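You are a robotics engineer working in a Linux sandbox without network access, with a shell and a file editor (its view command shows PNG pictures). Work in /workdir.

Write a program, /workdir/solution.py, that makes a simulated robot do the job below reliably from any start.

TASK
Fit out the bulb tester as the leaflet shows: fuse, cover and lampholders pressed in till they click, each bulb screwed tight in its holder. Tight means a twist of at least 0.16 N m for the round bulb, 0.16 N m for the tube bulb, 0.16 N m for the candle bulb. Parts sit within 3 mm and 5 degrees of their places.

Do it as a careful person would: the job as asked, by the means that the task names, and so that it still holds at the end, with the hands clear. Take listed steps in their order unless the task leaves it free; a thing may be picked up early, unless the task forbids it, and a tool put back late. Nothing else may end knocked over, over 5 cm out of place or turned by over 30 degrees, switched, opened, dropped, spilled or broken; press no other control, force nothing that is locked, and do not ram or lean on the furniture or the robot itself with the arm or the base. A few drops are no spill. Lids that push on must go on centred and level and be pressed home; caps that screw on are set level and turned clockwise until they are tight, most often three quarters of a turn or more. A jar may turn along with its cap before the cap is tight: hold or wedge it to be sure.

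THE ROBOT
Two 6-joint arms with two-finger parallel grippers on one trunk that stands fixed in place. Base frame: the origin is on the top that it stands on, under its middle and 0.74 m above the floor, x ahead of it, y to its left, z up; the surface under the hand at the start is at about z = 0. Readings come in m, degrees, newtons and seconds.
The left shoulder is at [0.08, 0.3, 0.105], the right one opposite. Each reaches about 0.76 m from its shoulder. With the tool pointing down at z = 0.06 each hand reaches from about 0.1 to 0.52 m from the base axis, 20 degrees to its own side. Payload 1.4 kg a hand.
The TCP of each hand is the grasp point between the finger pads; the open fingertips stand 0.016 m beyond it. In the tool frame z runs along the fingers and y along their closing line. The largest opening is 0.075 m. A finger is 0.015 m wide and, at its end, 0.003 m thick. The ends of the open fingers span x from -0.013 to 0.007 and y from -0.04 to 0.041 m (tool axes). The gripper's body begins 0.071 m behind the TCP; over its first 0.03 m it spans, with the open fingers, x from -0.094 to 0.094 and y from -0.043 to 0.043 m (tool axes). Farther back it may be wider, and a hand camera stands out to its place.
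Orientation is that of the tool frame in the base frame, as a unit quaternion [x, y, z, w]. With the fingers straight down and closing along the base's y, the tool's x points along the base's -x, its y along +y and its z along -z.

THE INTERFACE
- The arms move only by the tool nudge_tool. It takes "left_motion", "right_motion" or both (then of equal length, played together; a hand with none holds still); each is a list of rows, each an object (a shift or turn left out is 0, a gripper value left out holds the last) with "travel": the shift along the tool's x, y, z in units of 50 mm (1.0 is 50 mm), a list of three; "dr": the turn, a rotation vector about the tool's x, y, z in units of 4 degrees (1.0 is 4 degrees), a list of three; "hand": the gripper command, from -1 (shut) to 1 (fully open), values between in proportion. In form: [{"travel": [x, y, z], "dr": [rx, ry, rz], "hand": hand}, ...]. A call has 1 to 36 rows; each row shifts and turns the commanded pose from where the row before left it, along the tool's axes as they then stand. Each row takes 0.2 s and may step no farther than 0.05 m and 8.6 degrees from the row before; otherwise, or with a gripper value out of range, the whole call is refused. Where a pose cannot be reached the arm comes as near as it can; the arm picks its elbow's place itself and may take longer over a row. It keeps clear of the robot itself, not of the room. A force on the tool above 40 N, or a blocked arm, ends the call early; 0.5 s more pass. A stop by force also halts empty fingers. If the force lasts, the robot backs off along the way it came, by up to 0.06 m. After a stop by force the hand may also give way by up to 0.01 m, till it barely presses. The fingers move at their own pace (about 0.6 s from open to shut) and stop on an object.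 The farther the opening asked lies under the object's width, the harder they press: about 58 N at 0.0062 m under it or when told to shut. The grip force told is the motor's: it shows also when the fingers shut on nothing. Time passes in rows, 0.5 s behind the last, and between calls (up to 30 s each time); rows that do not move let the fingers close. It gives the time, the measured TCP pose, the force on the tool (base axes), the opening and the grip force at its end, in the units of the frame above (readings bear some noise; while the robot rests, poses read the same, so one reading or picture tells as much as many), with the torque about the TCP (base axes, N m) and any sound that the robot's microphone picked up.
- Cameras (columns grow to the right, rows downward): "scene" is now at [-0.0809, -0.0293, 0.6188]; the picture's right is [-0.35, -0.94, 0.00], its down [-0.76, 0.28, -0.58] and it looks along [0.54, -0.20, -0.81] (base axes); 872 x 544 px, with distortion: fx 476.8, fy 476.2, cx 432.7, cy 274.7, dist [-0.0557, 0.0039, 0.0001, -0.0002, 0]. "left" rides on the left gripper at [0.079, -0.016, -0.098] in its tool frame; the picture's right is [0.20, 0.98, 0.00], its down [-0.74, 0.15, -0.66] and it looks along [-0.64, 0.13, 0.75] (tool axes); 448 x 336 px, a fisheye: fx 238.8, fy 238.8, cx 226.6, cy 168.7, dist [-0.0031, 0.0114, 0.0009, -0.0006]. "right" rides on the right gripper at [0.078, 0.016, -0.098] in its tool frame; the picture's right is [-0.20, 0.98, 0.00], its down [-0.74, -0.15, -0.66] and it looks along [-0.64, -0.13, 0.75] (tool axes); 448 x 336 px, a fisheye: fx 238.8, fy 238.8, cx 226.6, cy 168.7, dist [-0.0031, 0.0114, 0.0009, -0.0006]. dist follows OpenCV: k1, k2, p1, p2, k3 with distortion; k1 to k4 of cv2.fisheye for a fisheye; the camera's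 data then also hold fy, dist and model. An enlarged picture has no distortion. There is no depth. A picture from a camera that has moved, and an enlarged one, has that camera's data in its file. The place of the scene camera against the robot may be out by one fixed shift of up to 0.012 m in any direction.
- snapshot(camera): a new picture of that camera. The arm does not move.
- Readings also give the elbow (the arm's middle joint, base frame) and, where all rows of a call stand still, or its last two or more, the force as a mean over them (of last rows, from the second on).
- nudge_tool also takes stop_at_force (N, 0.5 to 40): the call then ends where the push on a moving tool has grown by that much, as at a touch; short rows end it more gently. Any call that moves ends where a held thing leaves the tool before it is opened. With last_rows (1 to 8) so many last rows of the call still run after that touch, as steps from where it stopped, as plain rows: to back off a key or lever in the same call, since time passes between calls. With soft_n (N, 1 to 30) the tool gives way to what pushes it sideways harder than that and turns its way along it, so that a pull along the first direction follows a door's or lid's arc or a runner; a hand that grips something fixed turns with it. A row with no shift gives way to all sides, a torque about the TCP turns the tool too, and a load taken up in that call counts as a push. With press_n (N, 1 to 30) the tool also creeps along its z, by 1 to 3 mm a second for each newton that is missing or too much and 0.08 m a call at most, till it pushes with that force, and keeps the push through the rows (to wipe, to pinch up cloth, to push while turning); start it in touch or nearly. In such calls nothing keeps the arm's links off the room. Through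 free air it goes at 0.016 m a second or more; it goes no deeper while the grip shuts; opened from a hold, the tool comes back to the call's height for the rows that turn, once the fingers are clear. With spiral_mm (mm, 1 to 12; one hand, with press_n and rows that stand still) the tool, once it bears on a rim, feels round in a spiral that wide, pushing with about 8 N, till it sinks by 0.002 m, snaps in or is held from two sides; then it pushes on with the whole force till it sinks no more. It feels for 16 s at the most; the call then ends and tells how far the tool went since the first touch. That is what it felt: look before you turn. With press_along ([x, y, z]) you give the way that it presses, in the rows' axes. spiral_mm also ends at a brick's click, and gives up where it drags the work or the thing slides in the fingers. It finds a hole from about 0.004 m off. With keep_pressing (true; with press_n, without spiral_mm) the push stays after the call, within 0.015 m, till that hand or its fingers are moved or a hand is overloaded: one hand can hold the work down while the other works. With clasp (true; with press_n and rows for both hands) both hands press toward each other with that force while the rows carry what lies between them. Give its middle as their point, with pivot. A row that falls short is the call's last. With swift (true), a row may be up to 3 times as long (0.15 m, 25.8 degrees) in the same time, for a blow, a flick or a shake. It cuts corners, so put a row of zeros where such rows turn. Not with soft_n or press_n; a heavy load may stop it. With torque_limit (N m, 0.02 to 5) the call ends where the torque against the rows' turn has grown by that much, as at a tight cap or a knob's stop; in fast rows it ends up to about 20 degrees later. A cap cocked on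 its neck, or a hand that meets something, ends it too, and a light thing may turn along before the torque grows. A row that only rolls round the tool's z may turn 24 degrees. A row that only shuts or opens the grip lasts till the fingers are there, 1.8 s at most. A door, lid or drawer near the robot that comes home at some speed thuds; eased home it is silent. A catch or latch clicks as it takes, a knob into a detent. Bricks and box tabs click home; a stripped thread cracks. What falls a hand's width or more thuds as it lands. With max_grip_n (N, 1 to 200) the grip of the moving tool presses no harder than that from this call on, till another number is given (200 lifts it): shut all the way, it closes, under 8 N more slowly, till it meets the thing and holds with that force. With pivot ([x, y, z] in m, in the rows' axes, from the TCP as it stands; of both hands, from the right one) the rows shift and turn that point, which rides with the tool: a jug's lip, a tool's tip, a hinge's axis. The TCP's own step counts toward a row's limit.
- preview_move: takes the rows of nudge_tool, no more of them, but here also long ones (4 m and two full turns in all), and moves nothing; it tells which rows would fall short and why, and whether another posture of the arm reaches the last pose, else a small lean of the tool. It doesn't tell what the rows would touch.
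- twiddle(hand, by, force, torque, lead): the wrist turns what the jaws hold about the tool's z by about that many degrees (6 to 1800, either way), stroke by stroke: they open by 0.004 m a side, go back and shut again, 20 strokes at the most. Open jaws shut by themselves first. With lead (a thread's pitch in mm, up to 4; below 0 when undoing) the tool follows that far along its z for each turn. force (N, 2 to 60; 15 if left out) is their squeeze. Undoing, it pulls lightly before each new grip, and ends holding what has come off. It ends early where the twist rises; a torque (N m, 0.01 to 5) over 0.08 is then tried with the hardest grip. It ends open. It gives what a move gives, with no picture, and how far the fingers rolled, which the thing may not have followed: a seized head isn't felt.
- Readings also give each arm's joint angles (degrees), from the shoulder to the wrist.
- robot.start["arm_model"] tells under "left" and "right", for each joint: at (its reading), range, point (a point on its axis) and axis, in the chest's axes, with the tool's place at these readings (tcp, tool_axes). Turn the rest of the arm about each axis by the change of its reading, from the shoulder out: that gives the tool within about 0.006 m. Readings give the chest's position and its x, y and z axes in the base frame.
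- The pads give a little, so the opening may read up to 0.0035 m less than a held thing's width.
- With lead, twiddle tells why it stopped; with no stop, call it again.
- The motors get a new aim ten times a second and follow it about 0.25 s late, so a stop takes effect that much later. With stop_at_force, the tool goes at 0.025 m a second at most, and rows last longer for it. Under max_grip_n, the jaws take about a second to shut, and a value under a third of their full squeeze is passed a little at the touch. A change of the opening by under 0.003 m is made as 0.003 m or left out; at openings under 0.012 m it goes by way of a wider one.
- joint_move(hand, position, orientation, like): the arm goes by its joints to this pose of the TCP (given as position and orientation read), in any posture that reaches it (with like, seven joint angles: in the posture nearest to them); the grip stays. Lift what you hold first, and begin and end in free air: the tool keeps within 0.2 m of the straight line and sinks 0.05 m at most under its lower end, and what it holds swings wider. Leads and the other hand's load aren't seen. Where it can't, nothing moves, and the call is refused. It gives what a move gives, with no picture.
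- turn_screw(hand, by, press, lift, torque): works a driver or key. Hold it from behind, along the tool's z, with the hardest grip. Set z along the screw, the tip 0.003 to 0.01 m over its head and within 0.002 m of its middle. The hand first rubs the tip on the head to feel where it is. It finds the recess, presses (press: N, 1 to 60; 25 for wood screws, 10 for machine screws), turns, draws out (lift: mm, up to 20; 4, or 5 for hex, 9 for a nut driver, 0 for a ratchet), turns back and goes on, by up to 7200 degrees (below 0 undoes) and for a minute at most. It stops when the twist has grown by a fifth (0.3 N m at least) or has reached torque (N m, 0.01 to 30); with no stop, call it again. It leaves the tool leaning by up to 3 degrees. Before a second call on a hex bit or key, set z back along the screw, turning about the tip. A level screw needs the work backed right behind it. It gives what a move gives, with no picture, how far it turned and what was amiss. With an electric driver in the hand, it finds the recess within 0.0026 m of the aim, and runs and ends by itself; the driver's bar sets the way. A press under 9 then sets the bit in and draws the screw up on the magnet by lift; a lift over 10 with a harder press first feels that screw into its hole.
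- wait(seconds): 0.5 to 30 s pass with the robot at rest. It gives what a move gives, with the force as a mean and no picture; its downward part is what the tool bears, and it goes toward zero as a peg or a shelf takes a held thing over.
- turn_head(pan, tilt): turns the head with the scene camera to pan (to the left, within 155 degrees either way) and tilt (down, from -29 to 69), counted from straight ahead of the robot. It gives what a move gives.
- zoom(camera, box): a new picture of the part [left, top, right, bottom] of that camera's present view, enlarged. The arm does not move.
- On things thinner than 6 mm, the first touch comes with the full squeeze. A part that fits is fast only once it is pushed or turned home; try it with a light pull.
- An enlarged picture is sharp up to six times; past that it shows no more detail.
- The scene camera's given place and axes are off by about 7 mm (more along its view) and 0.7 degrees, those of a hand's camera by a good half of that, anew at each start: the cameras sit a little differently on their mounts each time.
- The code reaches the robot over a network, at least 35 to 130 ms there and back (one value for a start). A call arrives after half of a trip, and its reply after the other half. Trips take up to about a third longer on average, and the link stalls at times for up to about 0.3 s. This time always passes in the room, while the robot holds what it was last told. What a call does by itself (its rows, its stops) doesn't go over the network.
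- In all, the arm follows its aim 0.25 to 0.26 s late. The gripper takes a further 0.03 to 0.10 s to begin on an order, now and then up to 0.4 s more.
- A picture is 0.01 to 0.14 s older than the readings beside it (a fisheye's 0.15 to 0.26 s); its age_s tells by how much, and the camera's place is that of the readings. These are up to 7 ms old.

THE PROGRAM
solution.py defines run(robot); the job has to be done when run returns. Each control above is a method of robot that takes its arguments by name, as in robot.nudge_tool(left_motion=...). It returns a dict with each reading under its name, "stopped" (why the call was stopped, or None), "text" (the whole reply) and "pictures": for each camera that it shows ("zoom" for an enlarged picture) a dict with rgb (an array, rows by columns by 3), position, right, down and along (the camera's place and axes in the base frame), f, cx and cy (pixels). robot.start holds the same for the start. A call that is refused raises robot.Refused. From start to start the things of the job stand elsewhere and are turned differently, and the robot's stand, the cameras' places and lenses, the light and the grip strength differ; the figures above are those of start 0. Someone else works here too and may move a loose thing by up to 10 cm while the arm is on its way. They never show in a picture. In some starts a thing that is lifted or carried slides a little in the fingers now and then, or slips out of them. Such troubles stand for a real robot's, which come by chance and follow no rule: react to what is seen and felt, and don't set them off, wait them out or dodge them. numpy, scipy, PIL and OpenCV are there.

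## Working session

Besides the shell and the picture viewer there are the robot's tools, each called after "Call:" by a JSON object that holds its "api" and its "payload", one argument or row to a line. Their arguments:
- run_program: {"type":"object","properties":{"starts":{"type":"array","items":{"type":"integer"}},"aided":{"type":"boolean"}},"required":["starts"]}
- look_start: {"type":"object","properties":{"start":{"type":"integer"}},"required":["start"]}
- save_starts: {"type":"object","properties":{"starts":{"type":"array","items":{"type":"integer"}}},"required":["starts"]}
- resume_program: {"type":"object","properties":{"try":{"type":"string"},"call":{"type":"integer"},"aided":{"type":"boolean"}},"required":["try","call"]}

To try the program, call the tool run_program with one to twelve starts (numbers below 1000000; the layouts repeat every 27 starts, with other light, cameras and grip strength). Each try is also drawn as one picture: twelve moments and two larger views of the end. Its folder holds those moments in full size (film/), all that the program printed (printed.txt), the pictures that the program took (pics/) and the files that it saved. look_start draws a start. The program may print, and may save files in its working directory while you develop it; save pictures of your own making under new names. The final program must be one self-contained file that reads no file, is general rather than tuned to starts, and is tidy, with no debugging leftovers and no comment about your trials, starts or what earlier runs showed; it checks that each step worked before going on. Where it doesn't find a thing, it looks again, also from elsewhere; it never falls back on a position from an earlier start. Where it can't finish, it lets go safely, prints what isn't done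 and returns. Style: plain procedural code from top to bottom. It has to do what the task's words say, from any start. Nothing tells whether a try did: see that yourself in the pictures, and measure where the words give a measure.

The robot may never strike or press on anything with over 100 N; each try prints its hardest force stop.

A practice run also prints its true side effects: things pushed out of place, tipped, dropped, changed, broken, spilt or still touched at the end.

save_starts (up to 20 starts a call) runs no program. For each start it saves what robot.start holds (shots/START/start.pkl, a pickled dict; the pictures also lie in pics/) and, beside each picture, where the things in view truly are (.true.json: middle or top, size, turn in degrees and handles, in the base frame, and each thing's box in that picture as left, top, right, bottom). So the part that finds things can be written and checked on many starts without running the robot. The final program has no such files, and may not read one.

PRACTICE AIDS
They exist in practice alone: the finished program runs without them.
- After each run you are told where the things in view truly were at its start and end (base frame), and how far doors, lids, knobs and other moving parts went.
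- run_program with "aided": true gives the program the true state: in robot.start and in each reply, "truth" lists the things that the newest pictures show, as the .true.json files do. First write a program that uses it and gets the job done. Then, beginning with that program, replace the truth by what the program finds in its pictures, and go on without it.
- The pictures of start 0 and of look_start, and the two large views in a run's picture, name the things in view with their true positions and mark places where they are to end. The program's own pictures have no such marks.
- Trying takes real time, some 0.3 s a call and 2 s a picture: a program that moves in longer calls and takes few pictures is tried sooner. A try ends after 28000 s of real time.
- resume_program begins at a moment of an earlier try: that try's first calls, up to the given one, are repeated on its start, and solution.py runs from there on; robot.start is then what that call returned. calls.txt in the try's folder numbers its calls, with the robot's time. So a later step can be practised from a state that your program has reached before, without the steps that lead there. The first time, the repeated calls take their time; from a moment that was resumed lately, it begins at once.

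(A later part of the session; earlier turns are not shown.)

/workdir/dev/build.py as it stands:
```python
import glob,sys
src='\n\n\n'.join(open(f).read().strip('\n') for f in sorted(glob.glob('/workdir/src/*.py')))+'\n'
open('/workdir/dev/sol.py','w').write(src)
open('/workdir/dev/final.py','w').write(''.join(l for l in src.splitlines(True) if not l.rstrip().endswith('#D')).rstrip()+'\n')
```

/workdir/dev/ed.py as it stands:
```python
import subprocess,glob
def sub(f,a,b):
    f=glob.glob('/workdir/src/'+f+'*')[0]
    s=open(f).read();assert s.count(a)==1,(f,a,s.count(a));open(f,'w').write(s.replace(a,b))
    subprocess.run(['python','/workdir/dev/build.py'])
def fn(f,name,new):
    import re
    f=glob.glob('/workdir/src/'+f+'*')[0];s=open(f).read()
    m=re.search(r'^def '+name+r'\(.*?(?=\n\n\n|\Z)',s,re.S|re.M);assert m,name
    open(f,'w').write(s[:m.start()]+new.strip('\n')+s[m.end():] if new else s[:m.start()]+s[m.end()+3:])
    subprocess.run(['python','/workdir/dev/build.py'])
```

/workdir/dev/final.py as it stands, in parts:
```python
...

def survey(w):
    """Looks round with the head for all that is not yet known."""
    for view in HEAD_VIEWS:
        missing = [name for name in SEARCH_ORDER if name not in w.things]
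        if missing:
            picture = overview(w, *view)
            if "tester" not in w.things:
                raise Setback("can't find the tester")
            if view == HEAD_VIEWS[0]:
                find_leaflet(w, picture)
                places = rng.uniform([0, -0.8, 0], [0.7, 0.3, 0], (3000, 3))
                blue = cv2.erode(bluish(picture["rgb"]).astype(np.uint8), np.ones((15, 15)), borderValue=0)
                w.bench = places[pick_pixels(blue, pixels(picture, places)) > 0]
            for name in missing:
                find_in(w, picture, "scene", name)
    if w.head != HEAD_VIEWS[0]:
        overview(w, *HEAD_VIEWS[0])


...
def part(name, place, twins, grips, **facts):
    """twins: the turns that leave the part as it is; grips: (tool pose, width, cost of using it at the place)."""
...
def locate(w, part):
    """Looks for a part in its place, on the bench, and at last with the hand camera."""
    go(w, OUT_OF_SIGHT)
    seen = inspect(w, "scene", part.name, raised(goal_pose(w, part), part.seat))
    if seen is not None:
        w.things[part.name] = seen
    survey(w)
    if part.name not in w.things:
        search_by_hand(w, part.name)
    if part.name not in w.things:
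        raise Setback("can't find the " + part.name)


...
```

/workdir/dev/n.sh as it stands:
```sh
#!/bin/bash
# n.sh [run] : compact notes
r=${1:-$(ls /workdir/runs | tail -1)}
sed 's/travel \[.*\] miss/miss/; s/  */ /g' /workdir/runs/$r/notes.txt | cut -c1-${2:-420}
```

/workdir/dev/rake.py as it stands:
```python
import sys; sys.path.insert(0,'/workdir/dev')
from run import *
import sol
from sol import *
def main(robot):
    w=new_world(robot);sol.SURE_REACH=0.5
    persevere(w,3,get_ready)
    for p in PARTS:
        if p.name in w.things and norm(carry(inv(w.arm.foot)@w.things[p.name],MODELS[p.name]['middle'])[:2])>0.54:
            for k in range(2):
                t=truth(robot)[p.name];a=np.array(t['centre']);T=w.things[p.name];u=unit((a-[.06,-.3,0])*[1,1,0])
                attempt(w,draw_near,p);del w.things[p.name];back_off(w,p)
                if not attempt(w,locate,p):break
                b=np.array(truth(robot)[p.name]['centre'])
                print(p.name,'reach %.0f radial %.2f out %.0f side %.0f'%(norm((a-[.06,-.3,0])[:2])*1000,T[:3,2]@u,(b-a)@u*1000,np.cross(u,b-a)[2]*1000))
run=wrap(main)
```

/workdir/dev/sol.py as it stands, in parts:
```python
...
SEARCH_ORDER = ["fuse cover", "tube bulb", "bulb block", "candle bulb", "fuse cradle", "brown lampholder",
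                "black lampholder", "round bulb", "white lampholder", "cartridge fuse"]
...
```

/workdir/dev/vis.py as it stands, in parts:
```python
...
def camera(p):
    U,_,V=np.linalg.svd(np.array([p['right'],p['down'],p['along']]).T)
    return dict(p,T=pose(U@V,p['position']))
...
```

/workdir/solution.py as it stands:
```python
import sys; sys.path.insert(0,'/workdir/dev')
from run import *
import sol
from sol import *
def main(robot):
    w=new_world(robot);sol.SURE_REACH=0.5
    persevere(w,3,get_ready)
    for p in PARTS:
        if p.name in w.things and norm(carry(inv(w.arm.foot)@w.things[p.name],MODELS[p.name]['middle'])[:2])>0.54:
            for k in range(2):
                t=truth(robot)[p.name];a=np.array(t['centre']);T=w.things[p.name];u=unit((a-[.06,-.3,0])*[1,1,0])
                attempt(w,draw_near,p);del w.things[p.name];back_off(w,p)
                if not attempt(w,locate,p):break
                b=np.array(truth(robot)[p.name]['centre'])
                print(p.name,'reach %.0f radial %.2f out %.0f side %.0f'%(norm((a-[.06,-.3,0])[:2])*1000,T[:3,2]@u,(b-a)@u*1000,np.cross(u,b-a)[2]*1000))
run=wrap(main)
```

```bash
cd /workdir/dev; cp versions/final_036.py ../solution.py; ./n.sh 042_start139 170 | awk -F'[[ ]' '$2>=108' | grep "inspect\|FREE\|rake\|SETB" | head -24;  ./n.sh 042_start146 170 | awk -F'[[ ]' '$2>=75' | grep "inspect\|FREE\|rake\|SETB" | head -24
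```

```text
[116 273s r420] FREE FIT 0.0433 12 0.0221 30 [ 391.6 -110.96 64.84] -0.449
[116 273s r420] inspect scene tube bulb 0.0849 0.0849 0.0433 12 3.72 False
[120 285s r452] inspect scene tube bulb 0.865 0.865 0.992 132 48.8 False
[120 285s r455] rake 18.7 14.2 0.0995 [-19.03 27.15 113.92 -12.32 -4.23 73.95]
[130 325s r490] FREE FIT 0.0769 16 0.0558 35 [ 381.29 -102.9 67.43] 0.645
[130 325s r490] inspect scene tube bulb 0.0833 0.0833 0.0769 16 6 False
[140 348s r529] inspect scene tube bulb 0.811 0.811 0.982 109 33.2 True
[146 365s r558] FREE FIT 0.228 39 0.915 108 [ 559.68 -423.79 14.75] 0.00729
[146 365s r558] inspect hand tube bulb 0.8 0.8 0.915 108 37.1 True
[152 393s r587] FREE FIT 0.164 29 0.904 66 [ 551.72 -422.26 14.36] 0.0921
[152 393s r587] inspect hand tube bulb 0.589 0.589 0.904 66 12.2 True
[155 407s r600] inspect hand tube bulb 0.932 0.932 0.982 112 39.8 True
[165 444s r632] SETBACK locate can't find the tube bulb
[84 182s r300] FREE FIT 0.111 26 0.71 22 [ 516.61 -193.03 20.29] -0.206
[84 182s r300] inspect scene candle bulb 0.0882 0.0882 0.111 26 11.9 False
[88 192s r329] inspect scene candle bulb 0.879 0.915 0.916 208 74.5 False
[88 192s r333] rake 35 24.4 2.97 [-6.32 36.01 94.35 8.38 -3.5 72.88]
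[99 233s r373] FREE FIT 0.109 26 0.297 43 [ 482.15 -169.74 35. ] -0.664
[99 233s r373] inspect scene candle bulb 0.0842 0.0842 0.109 26 11.7 False
[103 242s r393] inspect scene candle bulb 0.559 0.925 0.958 161 67.8 True
[104 242s r414] FREE FIT 0.175 42 0.617 145 [ 555.32 -319.03 34.52] -0.664
[104 242s r414] inspect scene candle bulb 0.31 0.36 0.175 42 18.1 False
[108 263s r435] inspect scene candle bulb 0.582 0.933 0.971 165 67.2 True
[109 263s r454] FREE FIT 0.222 54 0.925 161 [ 574.81 -329.3 17.2 ] 0.161
[109 263s r454] inspect scene candle bulb 0.597 0.934 0.925 161 64.5 True
[110 263s r468] FREE FIT 0.157 38 0.432 19 [ 552.6 -304.76 36.48] 0.711
[110 263s r468] inspect scene candle bulb 0.283 0.29 0.157 38 16.3 False
[114 290s r494] FREE FIT 0.202 48 0.988 169 [ 575.48 -329.44 16.57] 0.16
[114 290s r494] inspect scene candle bulb 0.557 0.922 0.988 169 71.2 True
[121 318s r521] inspect hand candle bulb 0.662 0.93 0.956 175 80.8 True
[122 318s r526] inspect hand candle bulb 0.571 0.837 0.908 128 55.1 True
[123 318s r537] FREE FIT 0.343 60 0.656 118 [ 573.89 -328.32 19.47] -0.175
[123 318s r537] inspect hand candle bulb 0.2 0.223 0.343 60 23.9 False
[128 343s r566] FREE FIT 0.539 83 0.993 137 [ 576.96 -329.83 16.41] 0.153
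[128 343s r566] inspect hand candle bulb 0.569 0.903 0.993 137 48.5 True
[129 343s r576] FREE FIT 0.214 50 0.988 168 [ 576.74 -329.73 16.56] 0.154
[129 343s r576] inspect hand candle bulb 0.615 0.944 0.988 168 67.7 True
```

```bash
cd /workdir/dev; cat > /tmp/e3.py <<'EOF'
import sys; sys.path.insert(0,'/workdir/dev')
from ed import *
sub('h','''    survey(w)
    if part.name not in w.things:
        search_by_hand''','''    survey(w)
    if part.name not in w.things:
        loose = {name: w.things.pop(name) for name in SEARCH_ORDER if name in w.things and name not in w.done}
        survey(w)
        w.things = {**loose, **w.things}
    if part.name not in w.things:
        search_by_hand''')
sub('h','"""Looks for a part in its place, on the bench, and at last with the hand camera."""','"""Looks for a part in its place, on the bench, then for all loose things anew, and at last with the hand."""')
EOF
python /tmp/e3.py; cp rake.py ../solution.py
```

```text
(no output)
```

Call:
{"api": "run_program", "payload": {
  "starts": [139,146],
  "aided": true
}}

```text
start 139: the program ran to its end; ended at 395 s after 155 calls; force stops 0; side effects: none; picture: runs/043_start139/film.png
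truly, at the start (base frame, m): white lampholder middle [0.095, -0.074, 0.022], turned -116.0 degrees; round bulb middle [0.337, -0.249, 0.019], turned 110.0 degrees; black lampholder middle [0.202, 0.071, 0.022], turned -98.0 degrees; tube bulb middle [0.612, -0.426, 0.014], turned -144.0 degrees; brown lampholder middle [0.176, -0.195, 0.015], turned -12.0 degrees; candle bulb middle [0.381, -0.359, 0.017], turned 35.0 degrees; cartridge fuse middle [0.638, -0.317, 0.005], turned 29.0 degrees; fuse cover middle [0.315, -0.166, 0.014], turned -23.0 degrees; leaflet middle [0.54, 0.203, 0.133], turned -52.0 degrees; bulb block middle [0.509, -0.396, 0.012], turned -45.0 degrees; fuse cradle middle [0.566, -0.325, 0.012], turned -45.0 degrees
truly, at the end (base frame, m): white lampholder middle [0.095, -0.074, 0.022], turned -116.0 degrees; round bulb middle [0.337, -0.249, 0.019], turned 110.0 degrees; black lampholder middle [0.202, 0.071, 0.022], turned -98.0 degrees; tube bulb middle [0.57, -0.41, 0.014], turned -141.0 degrees; brown lampholder middle [0.176, -0.195, 0.015], turned -12.0 degrees; candle bulb middle [0.381, -0.359, 0.017], turned 35.0 degrees; cartridge fuse middle [0.618, -0.303, 0.005], turned 24.0 degrees; fuse cover middle [0.315, -0.166, 0.014], turned -23.0 degrees
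cartridge fuse reach 578 radial -0.86 out -9 side 4
cartridge fuse reach 569 radial -0.91 out -11 side 10
tube bulb reach 566 radial -0.74 out -23 side -1
tube bulb reach 543 radial -0.74 out -21 side 7

start 146: the program ran to its end; ended at 244 s after 104 calls; force stops 0; side effects: none; picture: runs/043_start146/film.png
truly, at the start (base frame, m): white lampholder middle [0.161, 0.056, 0.022], turned -83.0 degrees; round bulb middle [0.3, -0.287, 0.019], turned -123.0 degrees; black lampholder middle [0.147, -0.105, 0.022], turned -36.0 degrees; tube bulb middle [0.232, -0.229, 0.014], turned -66.0 degrees; brown lampholder middle [0.182, 0.146, 0.015], turned -111.0 degrees; candle bulb middle [0.634, -0.306, 0.017], turned 11.0 degrees; cartridge fuse middle [0.315, -0.139, 0.005], turned -30.0 degrees; fuse cover middle [0.143, -0.2, 0.014], turned 122.0 degrees; bulb block middle [0.509, -0.396, 0.012], turned -45.0 degrees; fuse cradle middle [0.566, -0.325, 0.012], turned -45.0 degrees; leaflet middle [0.488, 0.13, 0.133], turned -62.0 degrees
truly, at the end (base frame, m): white lampholder middle [0.161, 0.056, 0.022], turned -83.0 degrees; round bulb middle [0.3, -0.287, 0.019], turned -123.0 degrees; black lampholder middle [0.147, -0.105, 0.022], turned -36.0 degrees; tube bulb middle [0.232, -0.229, 0.014], turned -66.0 degrees; brown lampholder middle [0.182, 0.146, 0.015], turned -111.0 degrees; candle bulb middle [0.592, -0.297, 0.019], turned -173.0 degrees; cartridge fuse middle [0.315, -0.139, 0.005], turned -30.0 degrees; fuse cover middle [0.143, -0.2, 0.014], turned 122.0 degrees
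candle bulb reach 574 radial -0.61 out -16 side 8
candle bulb reach 558 radial -0.12 out -26 side 1
```

```bash
cd /workdir; cp dev/versions/final_036.py solution.py; grep -H "slipped out" runs/0{28,29,30,31,33,35,36}*/printed.txt; ls -d runs/0{28,29,30,31,33,35,36}* | wc -l; grep -H INJECT runs/034*/notes.txt | cut -c1-120; cat dev/drops.py; cat runs/0{28,29,30,31,33,35,36}*/printed.txt | grep Setback | sort | uniq -c | sort -rn
```

```text
runs/028_start1/printed.txt:Setback: the brown lampholder slipped out of the fingers
runs/029_start13/printed.txt:Setback: the white lampholder slipped out of the fingers
runs/030_start2/printed.txt:Setback: the brown lampholder slipped out of the fingers
runs/030_start25/printed.txt:Setback: the round bulb slipped out of the fingers
runs/033_start67/printed.txt:Setback: the tube bulb slipped out of the fingers
runs/036_start136/printed.txt:Setback: the brown lampholder slipped out of the fingers
80
runs/034_start100/notes.txt:[117 247s r661] INJECT cartridge fuse [ 670.67 -337.73   69.18]
runs/034_start100/notes.txt:[236 483s r1026] INJECT fuse cover [  55.86 -101.77   65.61]
runs/034_start100/notes.txt:[289 588s r1172] INJECT white lampholder [ 198.04 -325.52   65.58]
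runs/034_start100/notes.txt:[342 686s r1305] INJECT black lampholder [166.17 161.49 106.76]
runs/034_start103/notes.txt:[88 167s r451] INJECT cartridge fuse [ 604.48 -419.17   77.91]
runs/034_start103/notes.txt:[223 391s r774] INJECT black lampholder [ 154.69 -157.61   64.97]
runs/034_start103/notes.txt:[277 498s r938] INJECT brown lampholder [117.61  52.81  53.81]
runs/034_start103/notes.txt:[437 835s r1313] INJECT tube bulb [ 336.79 -348.85   80.02]
runs/034_start103/notes.txt:[532 1054s r1578] INJECT candle bulb [ 662.74 -215.2   131.99]
runs/034_start107/notes.txt:[112 201s r489] INJECT cartridge fuse [ 388.85 -430.91   92.27]
runs/034_start107/notes.txt:[164 294s r625] INJECT fuse cover [ 290.4  -252.28   74.31]
runs/034_start107/notes.txt:[218 388s r741] INJECT white lampholder [ 264.44 -125.54  122.42]
runs/034_start107/notes.txt:[267 480s r870] INJECT black lampholder [210.99  61.88 120.26]
runs/034_start107/notes.txt:[369 666s r1107] INJECT brown lampholder [ 408.71 -323.29   83.41]
runs/034_start107/notes.txt:[444 808s r1284] INJECT round bulb [ 666.07 -286.71  109.54]
runs/034_start107/notes.txt:[561 1078s r1595] INJECT tube bulb [ 502.29 -557.51   74.75]
runs/034_start107/notes.txt:[683 1341s r1873] INJECT candle bulb [ 689.96 -474.05  101.46]
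runs/034_start81/notes.txt:[90 157s r416] INJECT cartridge fuse [ 331.59 -591.1    43.58]
runs/034_start81/notes.txt:[141 246s r566] INJECT fuse cover [174.25 -40.38  98.19]
runs/034_start81/notes.txt:[198 349s r696] INJECT white lampholder [ 184.85 -205.25   87.91]
runs/034_start81/notes.txt:[344 634s r1072] INJECT black lampholder [195.57 197.11  64.16]
runs/034_start81/notes.txt:[420 780s r1261] INJECT brown lampholder [ 378.15 -589.95   59.31]
runs/034_start81/notes.txt:[533 984s r1523] INJECT round bulb [ 165.71 -140.81  103.87]
runs/034_start81/notes.txt:[628 1203s r1752] INJECT tube bulb [ 272.43 -663.99   98.37]
runs/034_start81/notes.txt:[774 1497s r2043] INJECT candle bulb [ 399.01 -449.66   83.53]
runs/034_start82/notes.txt:[100 175s r492] INJECT cartridge fuse [ 258.36 -302.02   72.9 ]
runs/034_start82/notes.txt:[179 310s r674] INJECT white lampholder [151.97  25.93  89.2 ]
runs/034_start82/notes.txt:[296 538s r952] INJECT black lampholder [206.22  87.39 112.88]
runs/034_start82/notes.txt:[490 970s r1667] INJECT brown lampholder [143.55 -52.9   96.49]
runs/034_start82/notes.txt:[563 1100s r1802] INJECT round bulb [ 396.38 -508.22  117.68]
runs/034_start82/notes.txt:[700 1404s r2092] INJECT tube bulb [ 592.37 -442.81  100.88]
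runs/034_start84/notes.txt:[88 149s r418] INJECT cartridge fuse [ 354.86 -221.98   73.6 ]
runs/034_start84/notes.txt:[139 241s r558] INJECT fuse cover [146.05 -25.85  96.98]
runs/034_start84/notes.txt:[195 342s r693] INJECT white lampholder [ 167.96 -139.17   64.31]
runs/034_start84/notes.txt:[278 481s r891] INJECT brown lampholder [ 286.71 -219.22   78.7 ]
runs/034_start84/notes.txt:[329 571s r1017] INJECT round bulb [ 396.78 -400.16   96.97]
runs/034_start84/notes.txt:[464 861s r1320] INJECT tube bulb [ 307.23 -480.73   50.53]
runs/034_start84/notes.txt:[563 1074s r1581] INJECT candle bulb [ 342.93 -313.39   55.57]
runs/034_start85/notes.txt:[93 167s r438] INJECT cartridge fuse [ 646.19 -312.03   69.64]
runs/034_start85/notes.txt:[196 347s r682] INJECT fuse cover [ 278.92 -187.98   58.54]
runs/034_start85/notes.txt:[253 446s r816] INJECT white lampholder [ 147.91 -117.62   97.79]
runs/034_start85/notes.txt:[393 708s r1172] INJECT brown lampholder [ 182.05 -199.78   89.5 ]
runs/034_start85/notes.txt:[462 839s r1343] INJECT round bulb [ 365.33 -277.2    96.68]
runs/034_start85/notes.txt:[579 1097s r1622] INJECT tube bulb [ 226.2  -459.78   77.63]
runs/034_start85/notes.txt:[674 1306s r1832] INJECT candle bulb [ 375.22 -372.64   56.98]
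runs/034_start88/notes.txt:[89 162s r415] INJECT cartridge fuse [ 629.04 -327.47   73.84]
runs/034_start88/notes.txt:[160 297s r612] INJECT fuse cover [ 255.74 -169.33   98.14]
runs/034_start88/notes.txt:[279 493s r846] INJECT brown lampholder [95.07 24.18 46.5 ]
runs/034_start90/notes.txt:[89 160s r438] INJECT cartridge fuse [ 328.82 -550.17   91.65]
runs/034_start90/notes.txt:[169 295s r643] INJECT white lampholder [ 159.57 -229.73   71.73]
runs/034_start90/notes.txt:[248 436s r826] INJECT brown lampholder [359.59 161.63  70.67]
runs/034_start90/notes.txt:[387 710s r1185] INJECT round bulb [698.1 -80.1  47.8]
runs/034_start90/notes.txt:[500 971s r1452] INJECT tube bulb [ 201.74 -348.48   96.07]
runs/034_start90/notes.txt:[616 1222s r1733] INJECT candle bulb [ 197.51 -234.75   68.44]
runs/034_start93/notes.txt:[122 231s r544] INJECT cartridge fuse [717.37 -89.18  74.76]
runs/034_start95/notes.txt:[110 191s r459] INJECT cartridge fuse [ 277.1  -366.92  108.48]
runs/034_start95/notes.txt:[184 318s r649] INJECT fuse cover [ 311.46 -336.56   77.87]
runs/034_start95/notes.txt:[239 406s r759] INJECT white lampholder [191.41  25.28 106.31]
runs/034_start95/notes.txt:[337 581s r971] INJECT brown lampholder [ 182.47 -149.01   53.47]
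runs/034_start95/notes.txt:[481 896s r1334] INJECT tube bulb [ 287.32 -465.95   98.59]
runs/034_start95/notes.txt:[593 1143s r1626] INJECT candle bulb [ 428.36 -563.53  117.11]
runs/034_start96/notes.txt:[143 241s r546] INJECT fuse cover [ 121.55 -111.77   75.07]
runs/034_start96/notes.txt:[224 395s r731] INJECT white lampholder [ 287.63 -188.59   64.25]
runs/034_start96/notes.txt:[276 488s r859] INJECT black lampholder [204.84 -30.07 108.42]
runs/034_start96/notes.txt:[354 634s r1074] INJECT brown lampholder [477.72  18.27  91.09]
import sys; sys.path.insert(0,'/workdir/dev')
from run import wrap
import sol, numpy as np
real_go=sol.go;dropped=set();R=np.random.default_rng()
def go(w,goal,rest=1):
    if w.held and w.held not in dropped and R.random()<.75:
        dropped.add(w.held)
        aims=sol.aims_along(w.arm,sol.find_path(w,goal),.18,0)[:R.integers(1,5)]
        sol.nudge(w,aims);sol.note('INJECT',w.held,w.arm.tool[:3,3]*1000)
        sol.set_jaws(w,w.arm.opening+.02);sol.set_jaws(w,0);sol.nudge(w,aims[-1:])
    real_go(w,goal,rest)
sol.go=go
run=wrap(sol.run)
     36 Setback: no way to grip the cartridge fuse
     19 Setback: cannot convert float NaN to integer
     10 Setback: the round bulb is not where it was
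      8 Setback: the cartridge fuse is not where it was
      8 Setback: something is in the hand's way
      7 Setback: no way to grip the black lampholder
      5 Setback: the black lampholder is not where it was
      4 Setback: the grip on the cartridge fuse missed
      3 Setback: the brown lampholder slipped out of the fingers
      3 Setback: the brown lampholder is not where it was
      2 Setback: the white lampholder is not where it was
      2 Setback: the fuse cover is not where it was
      2 Setback: the fingers do not get round the candle bulb
      2 Setback: the arm did not arrive
      1 Setback: the white lampholder slipped out of the fingers
      1 Setback: the tube bulb slipped out of the fingers
      1 Setback: the tube bulb is not where it was
      1 Setback: the round bulb slipped out of the fingers
      1 Setback: the round bulb is not in its holder
      1 Setback: the round bulb does not go in
      1 Setback: the arm was stopped: stopped in row 4 (right hand): the held thing left the tool; the commanded pose is now the measured one
      1 Setback: out of reach
      1 Setback: SVD did not converge
```

```bash
cd /workdir; cp dev/drops.py solution.py
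```

```text
(no output)
```

Call:
{"api": "run_program", "payload": {
  "starts": [88,93,96,100,147,159,160,161],
  "aided": true
}}

```text
start 88: the program ran to its end; ended at 2076 s after 1005 calls; force stops 0; side effects: none; picture: runs/044_start88/film.png
truly, at the start (base frame, m): white lampholder middle [0.256, 0.029, 0.022], turned -33.0 degrees; round bulb middle [0.717, -0.492, 0.019], turned 58.0 degrees; black lampholder middle [0.329, -0.234, 0.022], turned -149.0 degrees; tube bulb middle [0.5, -0.549, 0.014], turned -130.0 degrees; brown lampholder middle [0.099, 0.015, 0.015], turned 116.0 degrees; candle bulb middle [0.77, -0.38, 0.017], turned 35.0 degrees; cartridge fuse middle [0.636, -0.325, 0.005], turned -63.0 degrees; fuse cover middle [0.254, -0.144, 0.014], turned -135.0 degrees; leaflet middle [0.53, 0.082, 0.133], turned -59.0 degrees; bulb block middle [0.544, -0.431, 0.012], turned -45.0 degrees; fuse cradle middle [0.587, -0.352, 0.012], turned -51.0 degrees
truly, at the end (base frame, m): white lampholder middle [0.256, 0.029, 0.022], turned -33.0 degrees; round bulb middle [0.717, -0.492, 0.019], turned 58.0 degrees; black lampholder middle [0.329, -0.234, 0.022], turned -149.0 degrees; tube bulb middle [0.5, -0.549, 0.014], turned -130.0 degrees; brown lampholder middle [0.099, 0.015, 0.015], turned 116.0 degrees; candle bulb middle [0.77, -0.38, 0.017], turned 35.0 degrees; cartridge fuse middle [0.502, -0.233, 0.052], turned 135.0 degrees; fuse cover middle [0.348, -0.418, 0.029], turned 161.0 degrees
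Setback: the cartridge fuse slipped out of the fingers
Setback: the fuse cover slipped out of the fingers
Setback: the fuse cover does not go in
Setback: the fuse cover does not go in
Setback: the fuse cover does not go in
Setback: the fuse cover does not go in
Setback: the fuse cover does not go in
Setback: the fuse cover does not go in
Setback: the fuse cover does not go in
Setback: the fuse cover does not go in
Setback: something is in the hand's way
Setback: the fuse cover does not go in
Setback: the fuse cover does not go in
Not done: fuse cover, white lampholder, black lampholder, brown lampholder, round bulb, tube bulb, candle bulb

start 93: the program ran to its end; ended at 1686 s after 740 calls; force stops 0; side effects: none; picture: runs/044_start93/film.png
truly, at the start (base frame, m): white lampholder middle [0.233, -0.331, 0.022], turned 29.0 degrees; round bulb middle [0.471, -0.212, 0.019], turned -82.0 degrees; black lampholder middle [0.241, -0.241, 0.022], turned -5.0 degrees; tube bulb middle [0.398, -0.288, 0.014], turned -70.0 degrees; brown lampholder middle [0.067, -0.145, 0.015], turned -18.0 degrees; candle bulb middle [0.585, -0.286, 0.017], turned -100.0 degrees; cartridge fuse middle [0.681, -0.137, 0.005], turned -99.0 degrees; leaflet middle [0.402, 0.154, 0.133], turned 13.0 degrees; bulb block middle [0.64, -0.22, 0.012], turned 0.0 degrees; fuse cradle middle [0.63, -0.13, 0.012], turned 0.0 degrees
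truly, at the end (base frame, m): white lampholder middle [0.225, -0.11, 0.05], turned 89.0 degrees; round bulb middle [0.224, -0.11, 0.095], turned 13.0 degrees; black lampholder middle [0.31, -0.11, 0.05], turned -1.0 degrees; tube bulb middle [0.309, -0.11, 0.101], turned 98.0 degrees; brown lampholder middle [0.39, -0.11, 0.05], turned -2.0 degrees; candle bulb middle [0.39, -0.109, 0.105], turned 77.0 degrees; fuse cover middle [0.47, -0.11, 0.05], turned 180.0 degrees
Setback: the cartridge fuse slipped out of the fingers
Setback: the white lampholder slipped out of the fingers
Setback: the black lampholder slipped out of the fingers
Setback: the brown lampholder slipped out of the fingers
Setback: the round bulb slipped out of the fingers
Setback: the tube bulb slipped out of the fingers
Setback: the candle bulb slipped out of the fingers
The tester is fitted out.

start 96: the program ran to its end; ended at 1647 s after 751 calls; force stops 0; side effects: none; picture: runs/044_start96/film.png
truly, at the start (base frame, m): white lampholder middle [0.297, -0.2, 0.022], turned -56.0 degrees; round bulb middle [0.765, -0.378, 0.019], turned -127.0 degrees; black lampholder middle [0.205, -0.031, 0.022], turned -102.0 degrees; tube bulb middle [0.371, -0.276, 0.014], turned 82.0 degrees; brown lampholder middle [0.476, 0.02, 0.015], turned -50.0 degrees; candle bulb middle [0.246, -0.283, 0.017], turned 171.0 degrees; cartridge fuse middle [0.657, -0.525, 0.005], turned 160.0 degrees; fuse cover middle [0.133, -0.113, 0.014], turned -131.0 degrees; bulb block middle [0.544, -0.431, 0.012], turned -45.0 degrees; fuse cradle middle [0.601, -0.361, 0.012], turned -45.0 degrees; leaflet middle [0.698, 0.056, 0.133], turned -48.0 degrees
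truly, at the end (base frame, m): white lampholder middle [0.329, -0.06, 0.05], turned -46.0 degrees; round bulb middle [0.328, -0.06, 0.095], turned 59.0 degrees; black lampholder middle [0.389, -0.12, 0.05], turned -136.0 degrees; tube bulb middle [0.388, -0.12, 0.101], turned 17.0 degrees; brown lampholder middle [0.445, -0.177, 0.05], turned 43.0 degrees; candle bulb middle [0.445, -0.177, 0.104], turned 42.0 degrees; fuse cover middle [0.502, -0.233, 0.05], turned 135.0 degrees
Setback: the grip on the cartridge fuse missed
Setback: the cartridge fuse is not where it was
Setback: the cartridge fuse slipped out of the fingers
Setback: the fuse cover slipped out of the fingers
Setback: the brown lampholder slipped out of the fingers
Setback: the round bulb slipped out of the fingers
Setback: something is in the hand's way
Setback: something is in the hand's way
Setback: the tube bulb slipped out of the fingers
Setback: the candle bulb slipped out of the fingers
The tester is fitted out.

start 100: the program ran to its end; ended at 1973 s after 872 calls; force stops 0; side effects: none; picture: runs/044_start100/film.png
truly, at the start (base frame, m): white lampholder middle [0.205, -0.335, 0.022], turned 46.0 degrees; round bulb middle [0.378, -0.281, 0.04], turned -81.0 degrees; black lampholder middle [0.139, 0.19, 0.022], turned -84.0 degrees; tube bulb middle [0.562, -0.26, 0.014], turned 32.0 degrees; brown lampholder middle [0.179, -0.177, 0.015], turned 132.0 degrees; candle bulb middle [0.424, -0.341, 0.017], turned -110.0 degrees; cartridge fuse middle [0.701, -0.311, 0.005], turned -140.0 degrees; fuse cover middle [0.044, -0.079, 0.014], turned 40.0 degrees; bulb block middle [0.509, -0.467, 0.012], turned -45.0 degrees; fuse cradle middle [0.668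, -0.349, 0.012], turned -7.0 degrees; leaflet middle [0.577, -0.028, 0.133], turned -35.0 degrees
truly, at the end (base frame, m): white lampholder middle [0.293, -0.095, 0.05], turned -136.0 degrees; round bulb middle [0.293, -0.096, 0.095], turned -120.0 degrees; black lampholder middle [0.353, -0.156, 0.05], turned -137.0 degrees; tube bulb middle [0.353, -0.156, 0.101], turned -62.0 degrees; brown lampholder middle [0.41, -0.212, 0.05], turned 43.0 degrees; candle bulb middle [0.41, -0.212, 0.104], turned 105.0 degrees; fuse cover middle [0.467, -0.269, 0.05], turned 135.0 degrees
Setback: the cartridge fuse slipped out of the fingers
Setback: the fuse cover slipped out of the fingers
Setback: the fuse cover does not click
Setback: the fuse cover does not click
Setback: the white lampholder slipped out of the fingers
Setback: the black lampholder slipped out of the fingers
Setback: the grip on the black lampholder missed
Setback: the black lampholder is not where it was
Setback: the brown lampholder slipped out of the fingers
Setback: the round bulb slipped out of the fingers
Setback: the tube bulb slipped out of the fingers
Setback: the candle bulb slipped out of the fingers
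The tester is fitted out.

start 147: the program ran to its end; ended at 1671 s after 730 calls; force stops 0; side effects: none; picture: runs/044_start147/film.png
truly, at the start (base frame, m): white lampholder middle [0.233, -0.331, 0.022], turned 29.0 degrees; round bulb middle [0.471, -0.212, 0.019], turned -82.0 degrees; black lampholder middle [0.241, -0.241, 0.022], turned -5.0 degrees; tube bulb middle [0.398, -0.288, 0.014], turned -70.0 degrees; brown lampholder middle [0.067, -0.145, 0.015], turned -18.0 degrees; candle bulb middle [0.585, -0.286, 0.017], turned -100.0 degrees; cartridge fuse middle [0.681, -0.137, 0.005], turned -99.0 degrees; leaflet middle [0.402, 0.154, 0.133], turned 13.0 degrees; bulb block middle [0.64, -0.22, 0.012], turned 0.0 degrees; fuse cradle middle [0.63, -0.13, 0.012], turned 0.0 degrees
truly, at the end (base frame, m): white lampholder middle [0.225, -0.11, 0.05], turned -1.0 degrees; round bulb middle [0.225, -0.11, 0.095], turned 85.0 degrees; black lampholder middle [0.31, -0.11, 0.05], turned -1.0 degrees; tube bulb middle [0.309, -0.109, 0.101], turned -45.0 degrees; brown lampholder middle [0.39, -0.11, 0.05], turned -92.0 degrees; candle bulb middle [0.389, -0.111, 0.105], turned 104.0 degrees; fuse cover middle [0.47, -0.11, 0.05], turned 180.0 degrees
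Setback: the cartridge fuse slipped out of the fingers
Setback: the white lampholder slipped out of the fingers
Setback: the white lampholder is not where it was
Setback: the brown lampholder slipped out of the fingers
Setback: the round bulb slipped out of the fingers
Setback: the round bulb slipped out of the fingers
Setback: the tube bulb slipped out of the fingers
Setback: the candle bulb slipped out of the fingers
The tester is fitted out.

start 159: the program ran to its end; ended at 58 s after 37 calls; force stops 0; side effects: none; picture: runs/044_start159/film.png
truly, at the start (base frame, m): white lampholder middle [0.193, -0.222, 0.022], turned -132.0 degrees; round bulb middle [0.52, -0.341, 0.019], turned -23.0 degrees; black lampholder middle [0.133, -0.082, 0.022], turned 59.0 degrees; tube bulb middle [0.649, -0.472, 0.014], turned 19.0 degrees; brown lampholder middle [0.161, 0.038, 0.015], turned -116.0 degrees; candle bulb middle [0.307, -0.35, 0.017], turned -82.0 degrees; cartridge fuse middle [0.383, -0.289, 0.005], turned 139.0 degrees; fuse cover middle [0.077, 0.056, 0.014], turned -150.0 degrees; fuse cradle middle [0.566, -0.396, 0.012], turned -45.0 degrees; bulb block middle [0.509, -0.467, 0.012], turned -45.0 degrees; leaflet middle [0.594, 0.013, 0.133], turned -32.0 degrees
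truly, at the end (base frame, m): white lampholder middle [0.193, -0.222, 0.022], turned -132.0 degrees; round bulb middle [0.52, -0.341, 0.019], turned -23.0 degrees; black lampholder middle [0.133, -0.082, 0.022], turned 59.0 degrees; tube bulb middle [0.649, -0.472, 0.014], turned 19.0 degrees; brown lampholder middle [0.161, 0.038, 0.015], turned -116.0 degrees; candle bulb middle [0.307, -0.35, 0.017], turned -82.0 degrees; cartridge fuse middle [0.383, -0.289, 0.005], turned 139.0 degrees; fuse cover middle [0.077, 0.056, 0.014], turned -150.0 degrees
Setback: can't find the tester
Setback: can't find the tester
Setback: can't find the tester
Not done: cartridge fuse, fuse cover, white lampholder, black lampholder, brown lampholder, round bulb, tube bulb, candle bulb

start 160: the program ran to its end; ended at 2217 s after 1084 calls; force stops 0; side effects: none; picture: runs/044_start160/film.png
truly, at the start (base frame, m): white lampholder middle [0.24, -0.383, 0.022], turned 14.0 degrees; round bulb middle [0.326, -0.289, 0.019], turned -113.0 degrees; black lampholder middle [0.256, 0.176, 0.022], turned -85.0 degrees; tube bulb middle [0.373, -0.448, 0.014], turned -167.0 degrees; brown lampholder middle [0.172, 0.092, 0.015], turned 84.0 degrees; candle bulb middle [0.494, -0.355, 0.017], turned -112.0 degrees; cartridge fuse middle [0.611, -0.45, 0.005], turned 172.0 degrees; fuse cover middle [0.19, -0.187, 0.014], turned -104.0 degrees; leaflet middle [0.564, 0.027, 0.133], turned -66.0 degrees; bulb block middle [0.509, -0.467, 0.012], turned -45.0 degrees; fuse cradle middle [0.566, -0.396, 0.012], turned -45.0 degrees
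truly, at the end (base frame, m): white lampholder middle [0.24, -0.383, 0.022], turned 14.0 degrees; round bulb middle [0.325, -0.289, 0.02], turned -116.0 degrees; black lampholder middle [0.256, 0.176, 0.022], turned -85.0 degrees; tube bulb middle [0.373, -0.448, 0.014], turned -167.0 degrees; brown lampholder middle [0.172, 0.092, 0.015], turned 84.0 degrees; candle bulb middle [0.494, -0.355, 0.017], turned -112.0 degrees; cartridge fuse middle [0.467, -0.269, 0.052], turned 136.0 degrees; fuse cover middle [0.298, -0.647, 0.014], turned -7.0 degrees
Setback: the cartridge fuse slipped out of the fingers
Setback: the cartridge fuse is not where it was
Setback: the fuse cover slipped out of the fingers
Setback: the fuse cover does not go in
Setback: the fuse cover does not go in
Setback: the fuse cover does not go in
Setback: the fuse cover does not go in
Setback: the fuse cover does not go in
Setback: the fuse cover does not go in
Setback: the fuse cover does not go in
Setback: the fuse cover does not go in
Setback: the fuse cover does not go in
Setback: the fuse cover does not go in
Setback: the fuse cover does not go in
Not done: fuse cover, white lampholder, black lampholder, brown lampholder, round bulb, tube bulb, candle bulb

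start 161: the program ran to its end; ended at 1620 s after 759 calls; force stops 0; side effects: none; picture: runs/044_start161/film.png
truly, at the start (base frame, m): white lampholder middle [0.245, -0.153, 0.022], turned -149.0 degrees; round bulb middle [0.676, -0.291, 0.019], turned -55.0 degrees; black lampholder middle [0.172, 0.056, 0.022], turned -5.0 degrees; tube bulb middle [0.52, -0.552, 0.014], turned -82.0 degrees; brown lampholder middle [0.427, -0.294, 0.015], turned -103.0 degrees; candle bulb middle [0.712, -0.47, 0.017], turned -5.0 degrees; cartridge fuse middle [0.606, -0.251, 0.005], turned 45.0 degrees; fuse cover middle [0.299, -0.258, 0.014], turned -37.0 degrees; bulb block middle [0.544, -0.431, 0.012], turned -45.0 degrees; fuse cradle middle [0.601, -0.361, 0.012], turned -45.0 degrees; leaflet middle [0.575, 0.122, 0.133], turned -48.0 degrees
truly, at the end (base frame, m): white lampholder middle [0.329, -0.06, 0.05], turned -46.0 degrees; round bulb middle [0.328, -0.06, 0.095], turned 120.0 degrees; black lampholder middle [0.389, -0.12, 0.05], turned -47.0 degrees; tube bulb middle [0.389, -0.12, 0.101], turned 73.0 degrees; brown lampholder middle [0.445, -0.177, 0.05], turned 133.0 degrees; candle bulb middle [0.444, -0.176, 0.105], turned 28.0 degrees; cartridge fuse middle [0.502, -0.233, 0.052], turned 135.0 degrees; fuse cover middle [0.502, -0.233, 0.05], turned -46.0 degrees
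Setback: the fuse cover slipped out of the fingers
Setback: the white lampholder slipped out of the fingers
Setback: the brown lampholder slipped out of the fingers
Setback: the round bulb slipped out of the fingers
Setback: the tube bulb slipped out of the fingers
Setback: the tube bulb slipped out of the fingers
Setback: the candle bulb slipped out of the fingers
Setback: the candle bulb is not in its holder
The tester is fitted out.
```

```bash
cd /workdir && cp dev/versions/final_036.py solution.py && wc -l src/*.py dev/final.py && ls runs | tail -20
```

```text
   300 src/a_geometry.py
   262 src/b_vision.py
   134 src/c_arm.py
   247 src/d_motion.py
   350 src/e_looking.py
   203 src/f_grips.py
   372 src/g_handling.py
   101 src/h_main.py
  1921 dev/final.py
  3890 total
038_start147
039_start147
040_start147
041_start147
042_start139
042_start146
042_start154
042_start156
042_start157
042_start158
043_start139
043_start146
044_start100
044_start147
044_start159
044_start160
044_start161
044_start88
044_start93
044_start96
```

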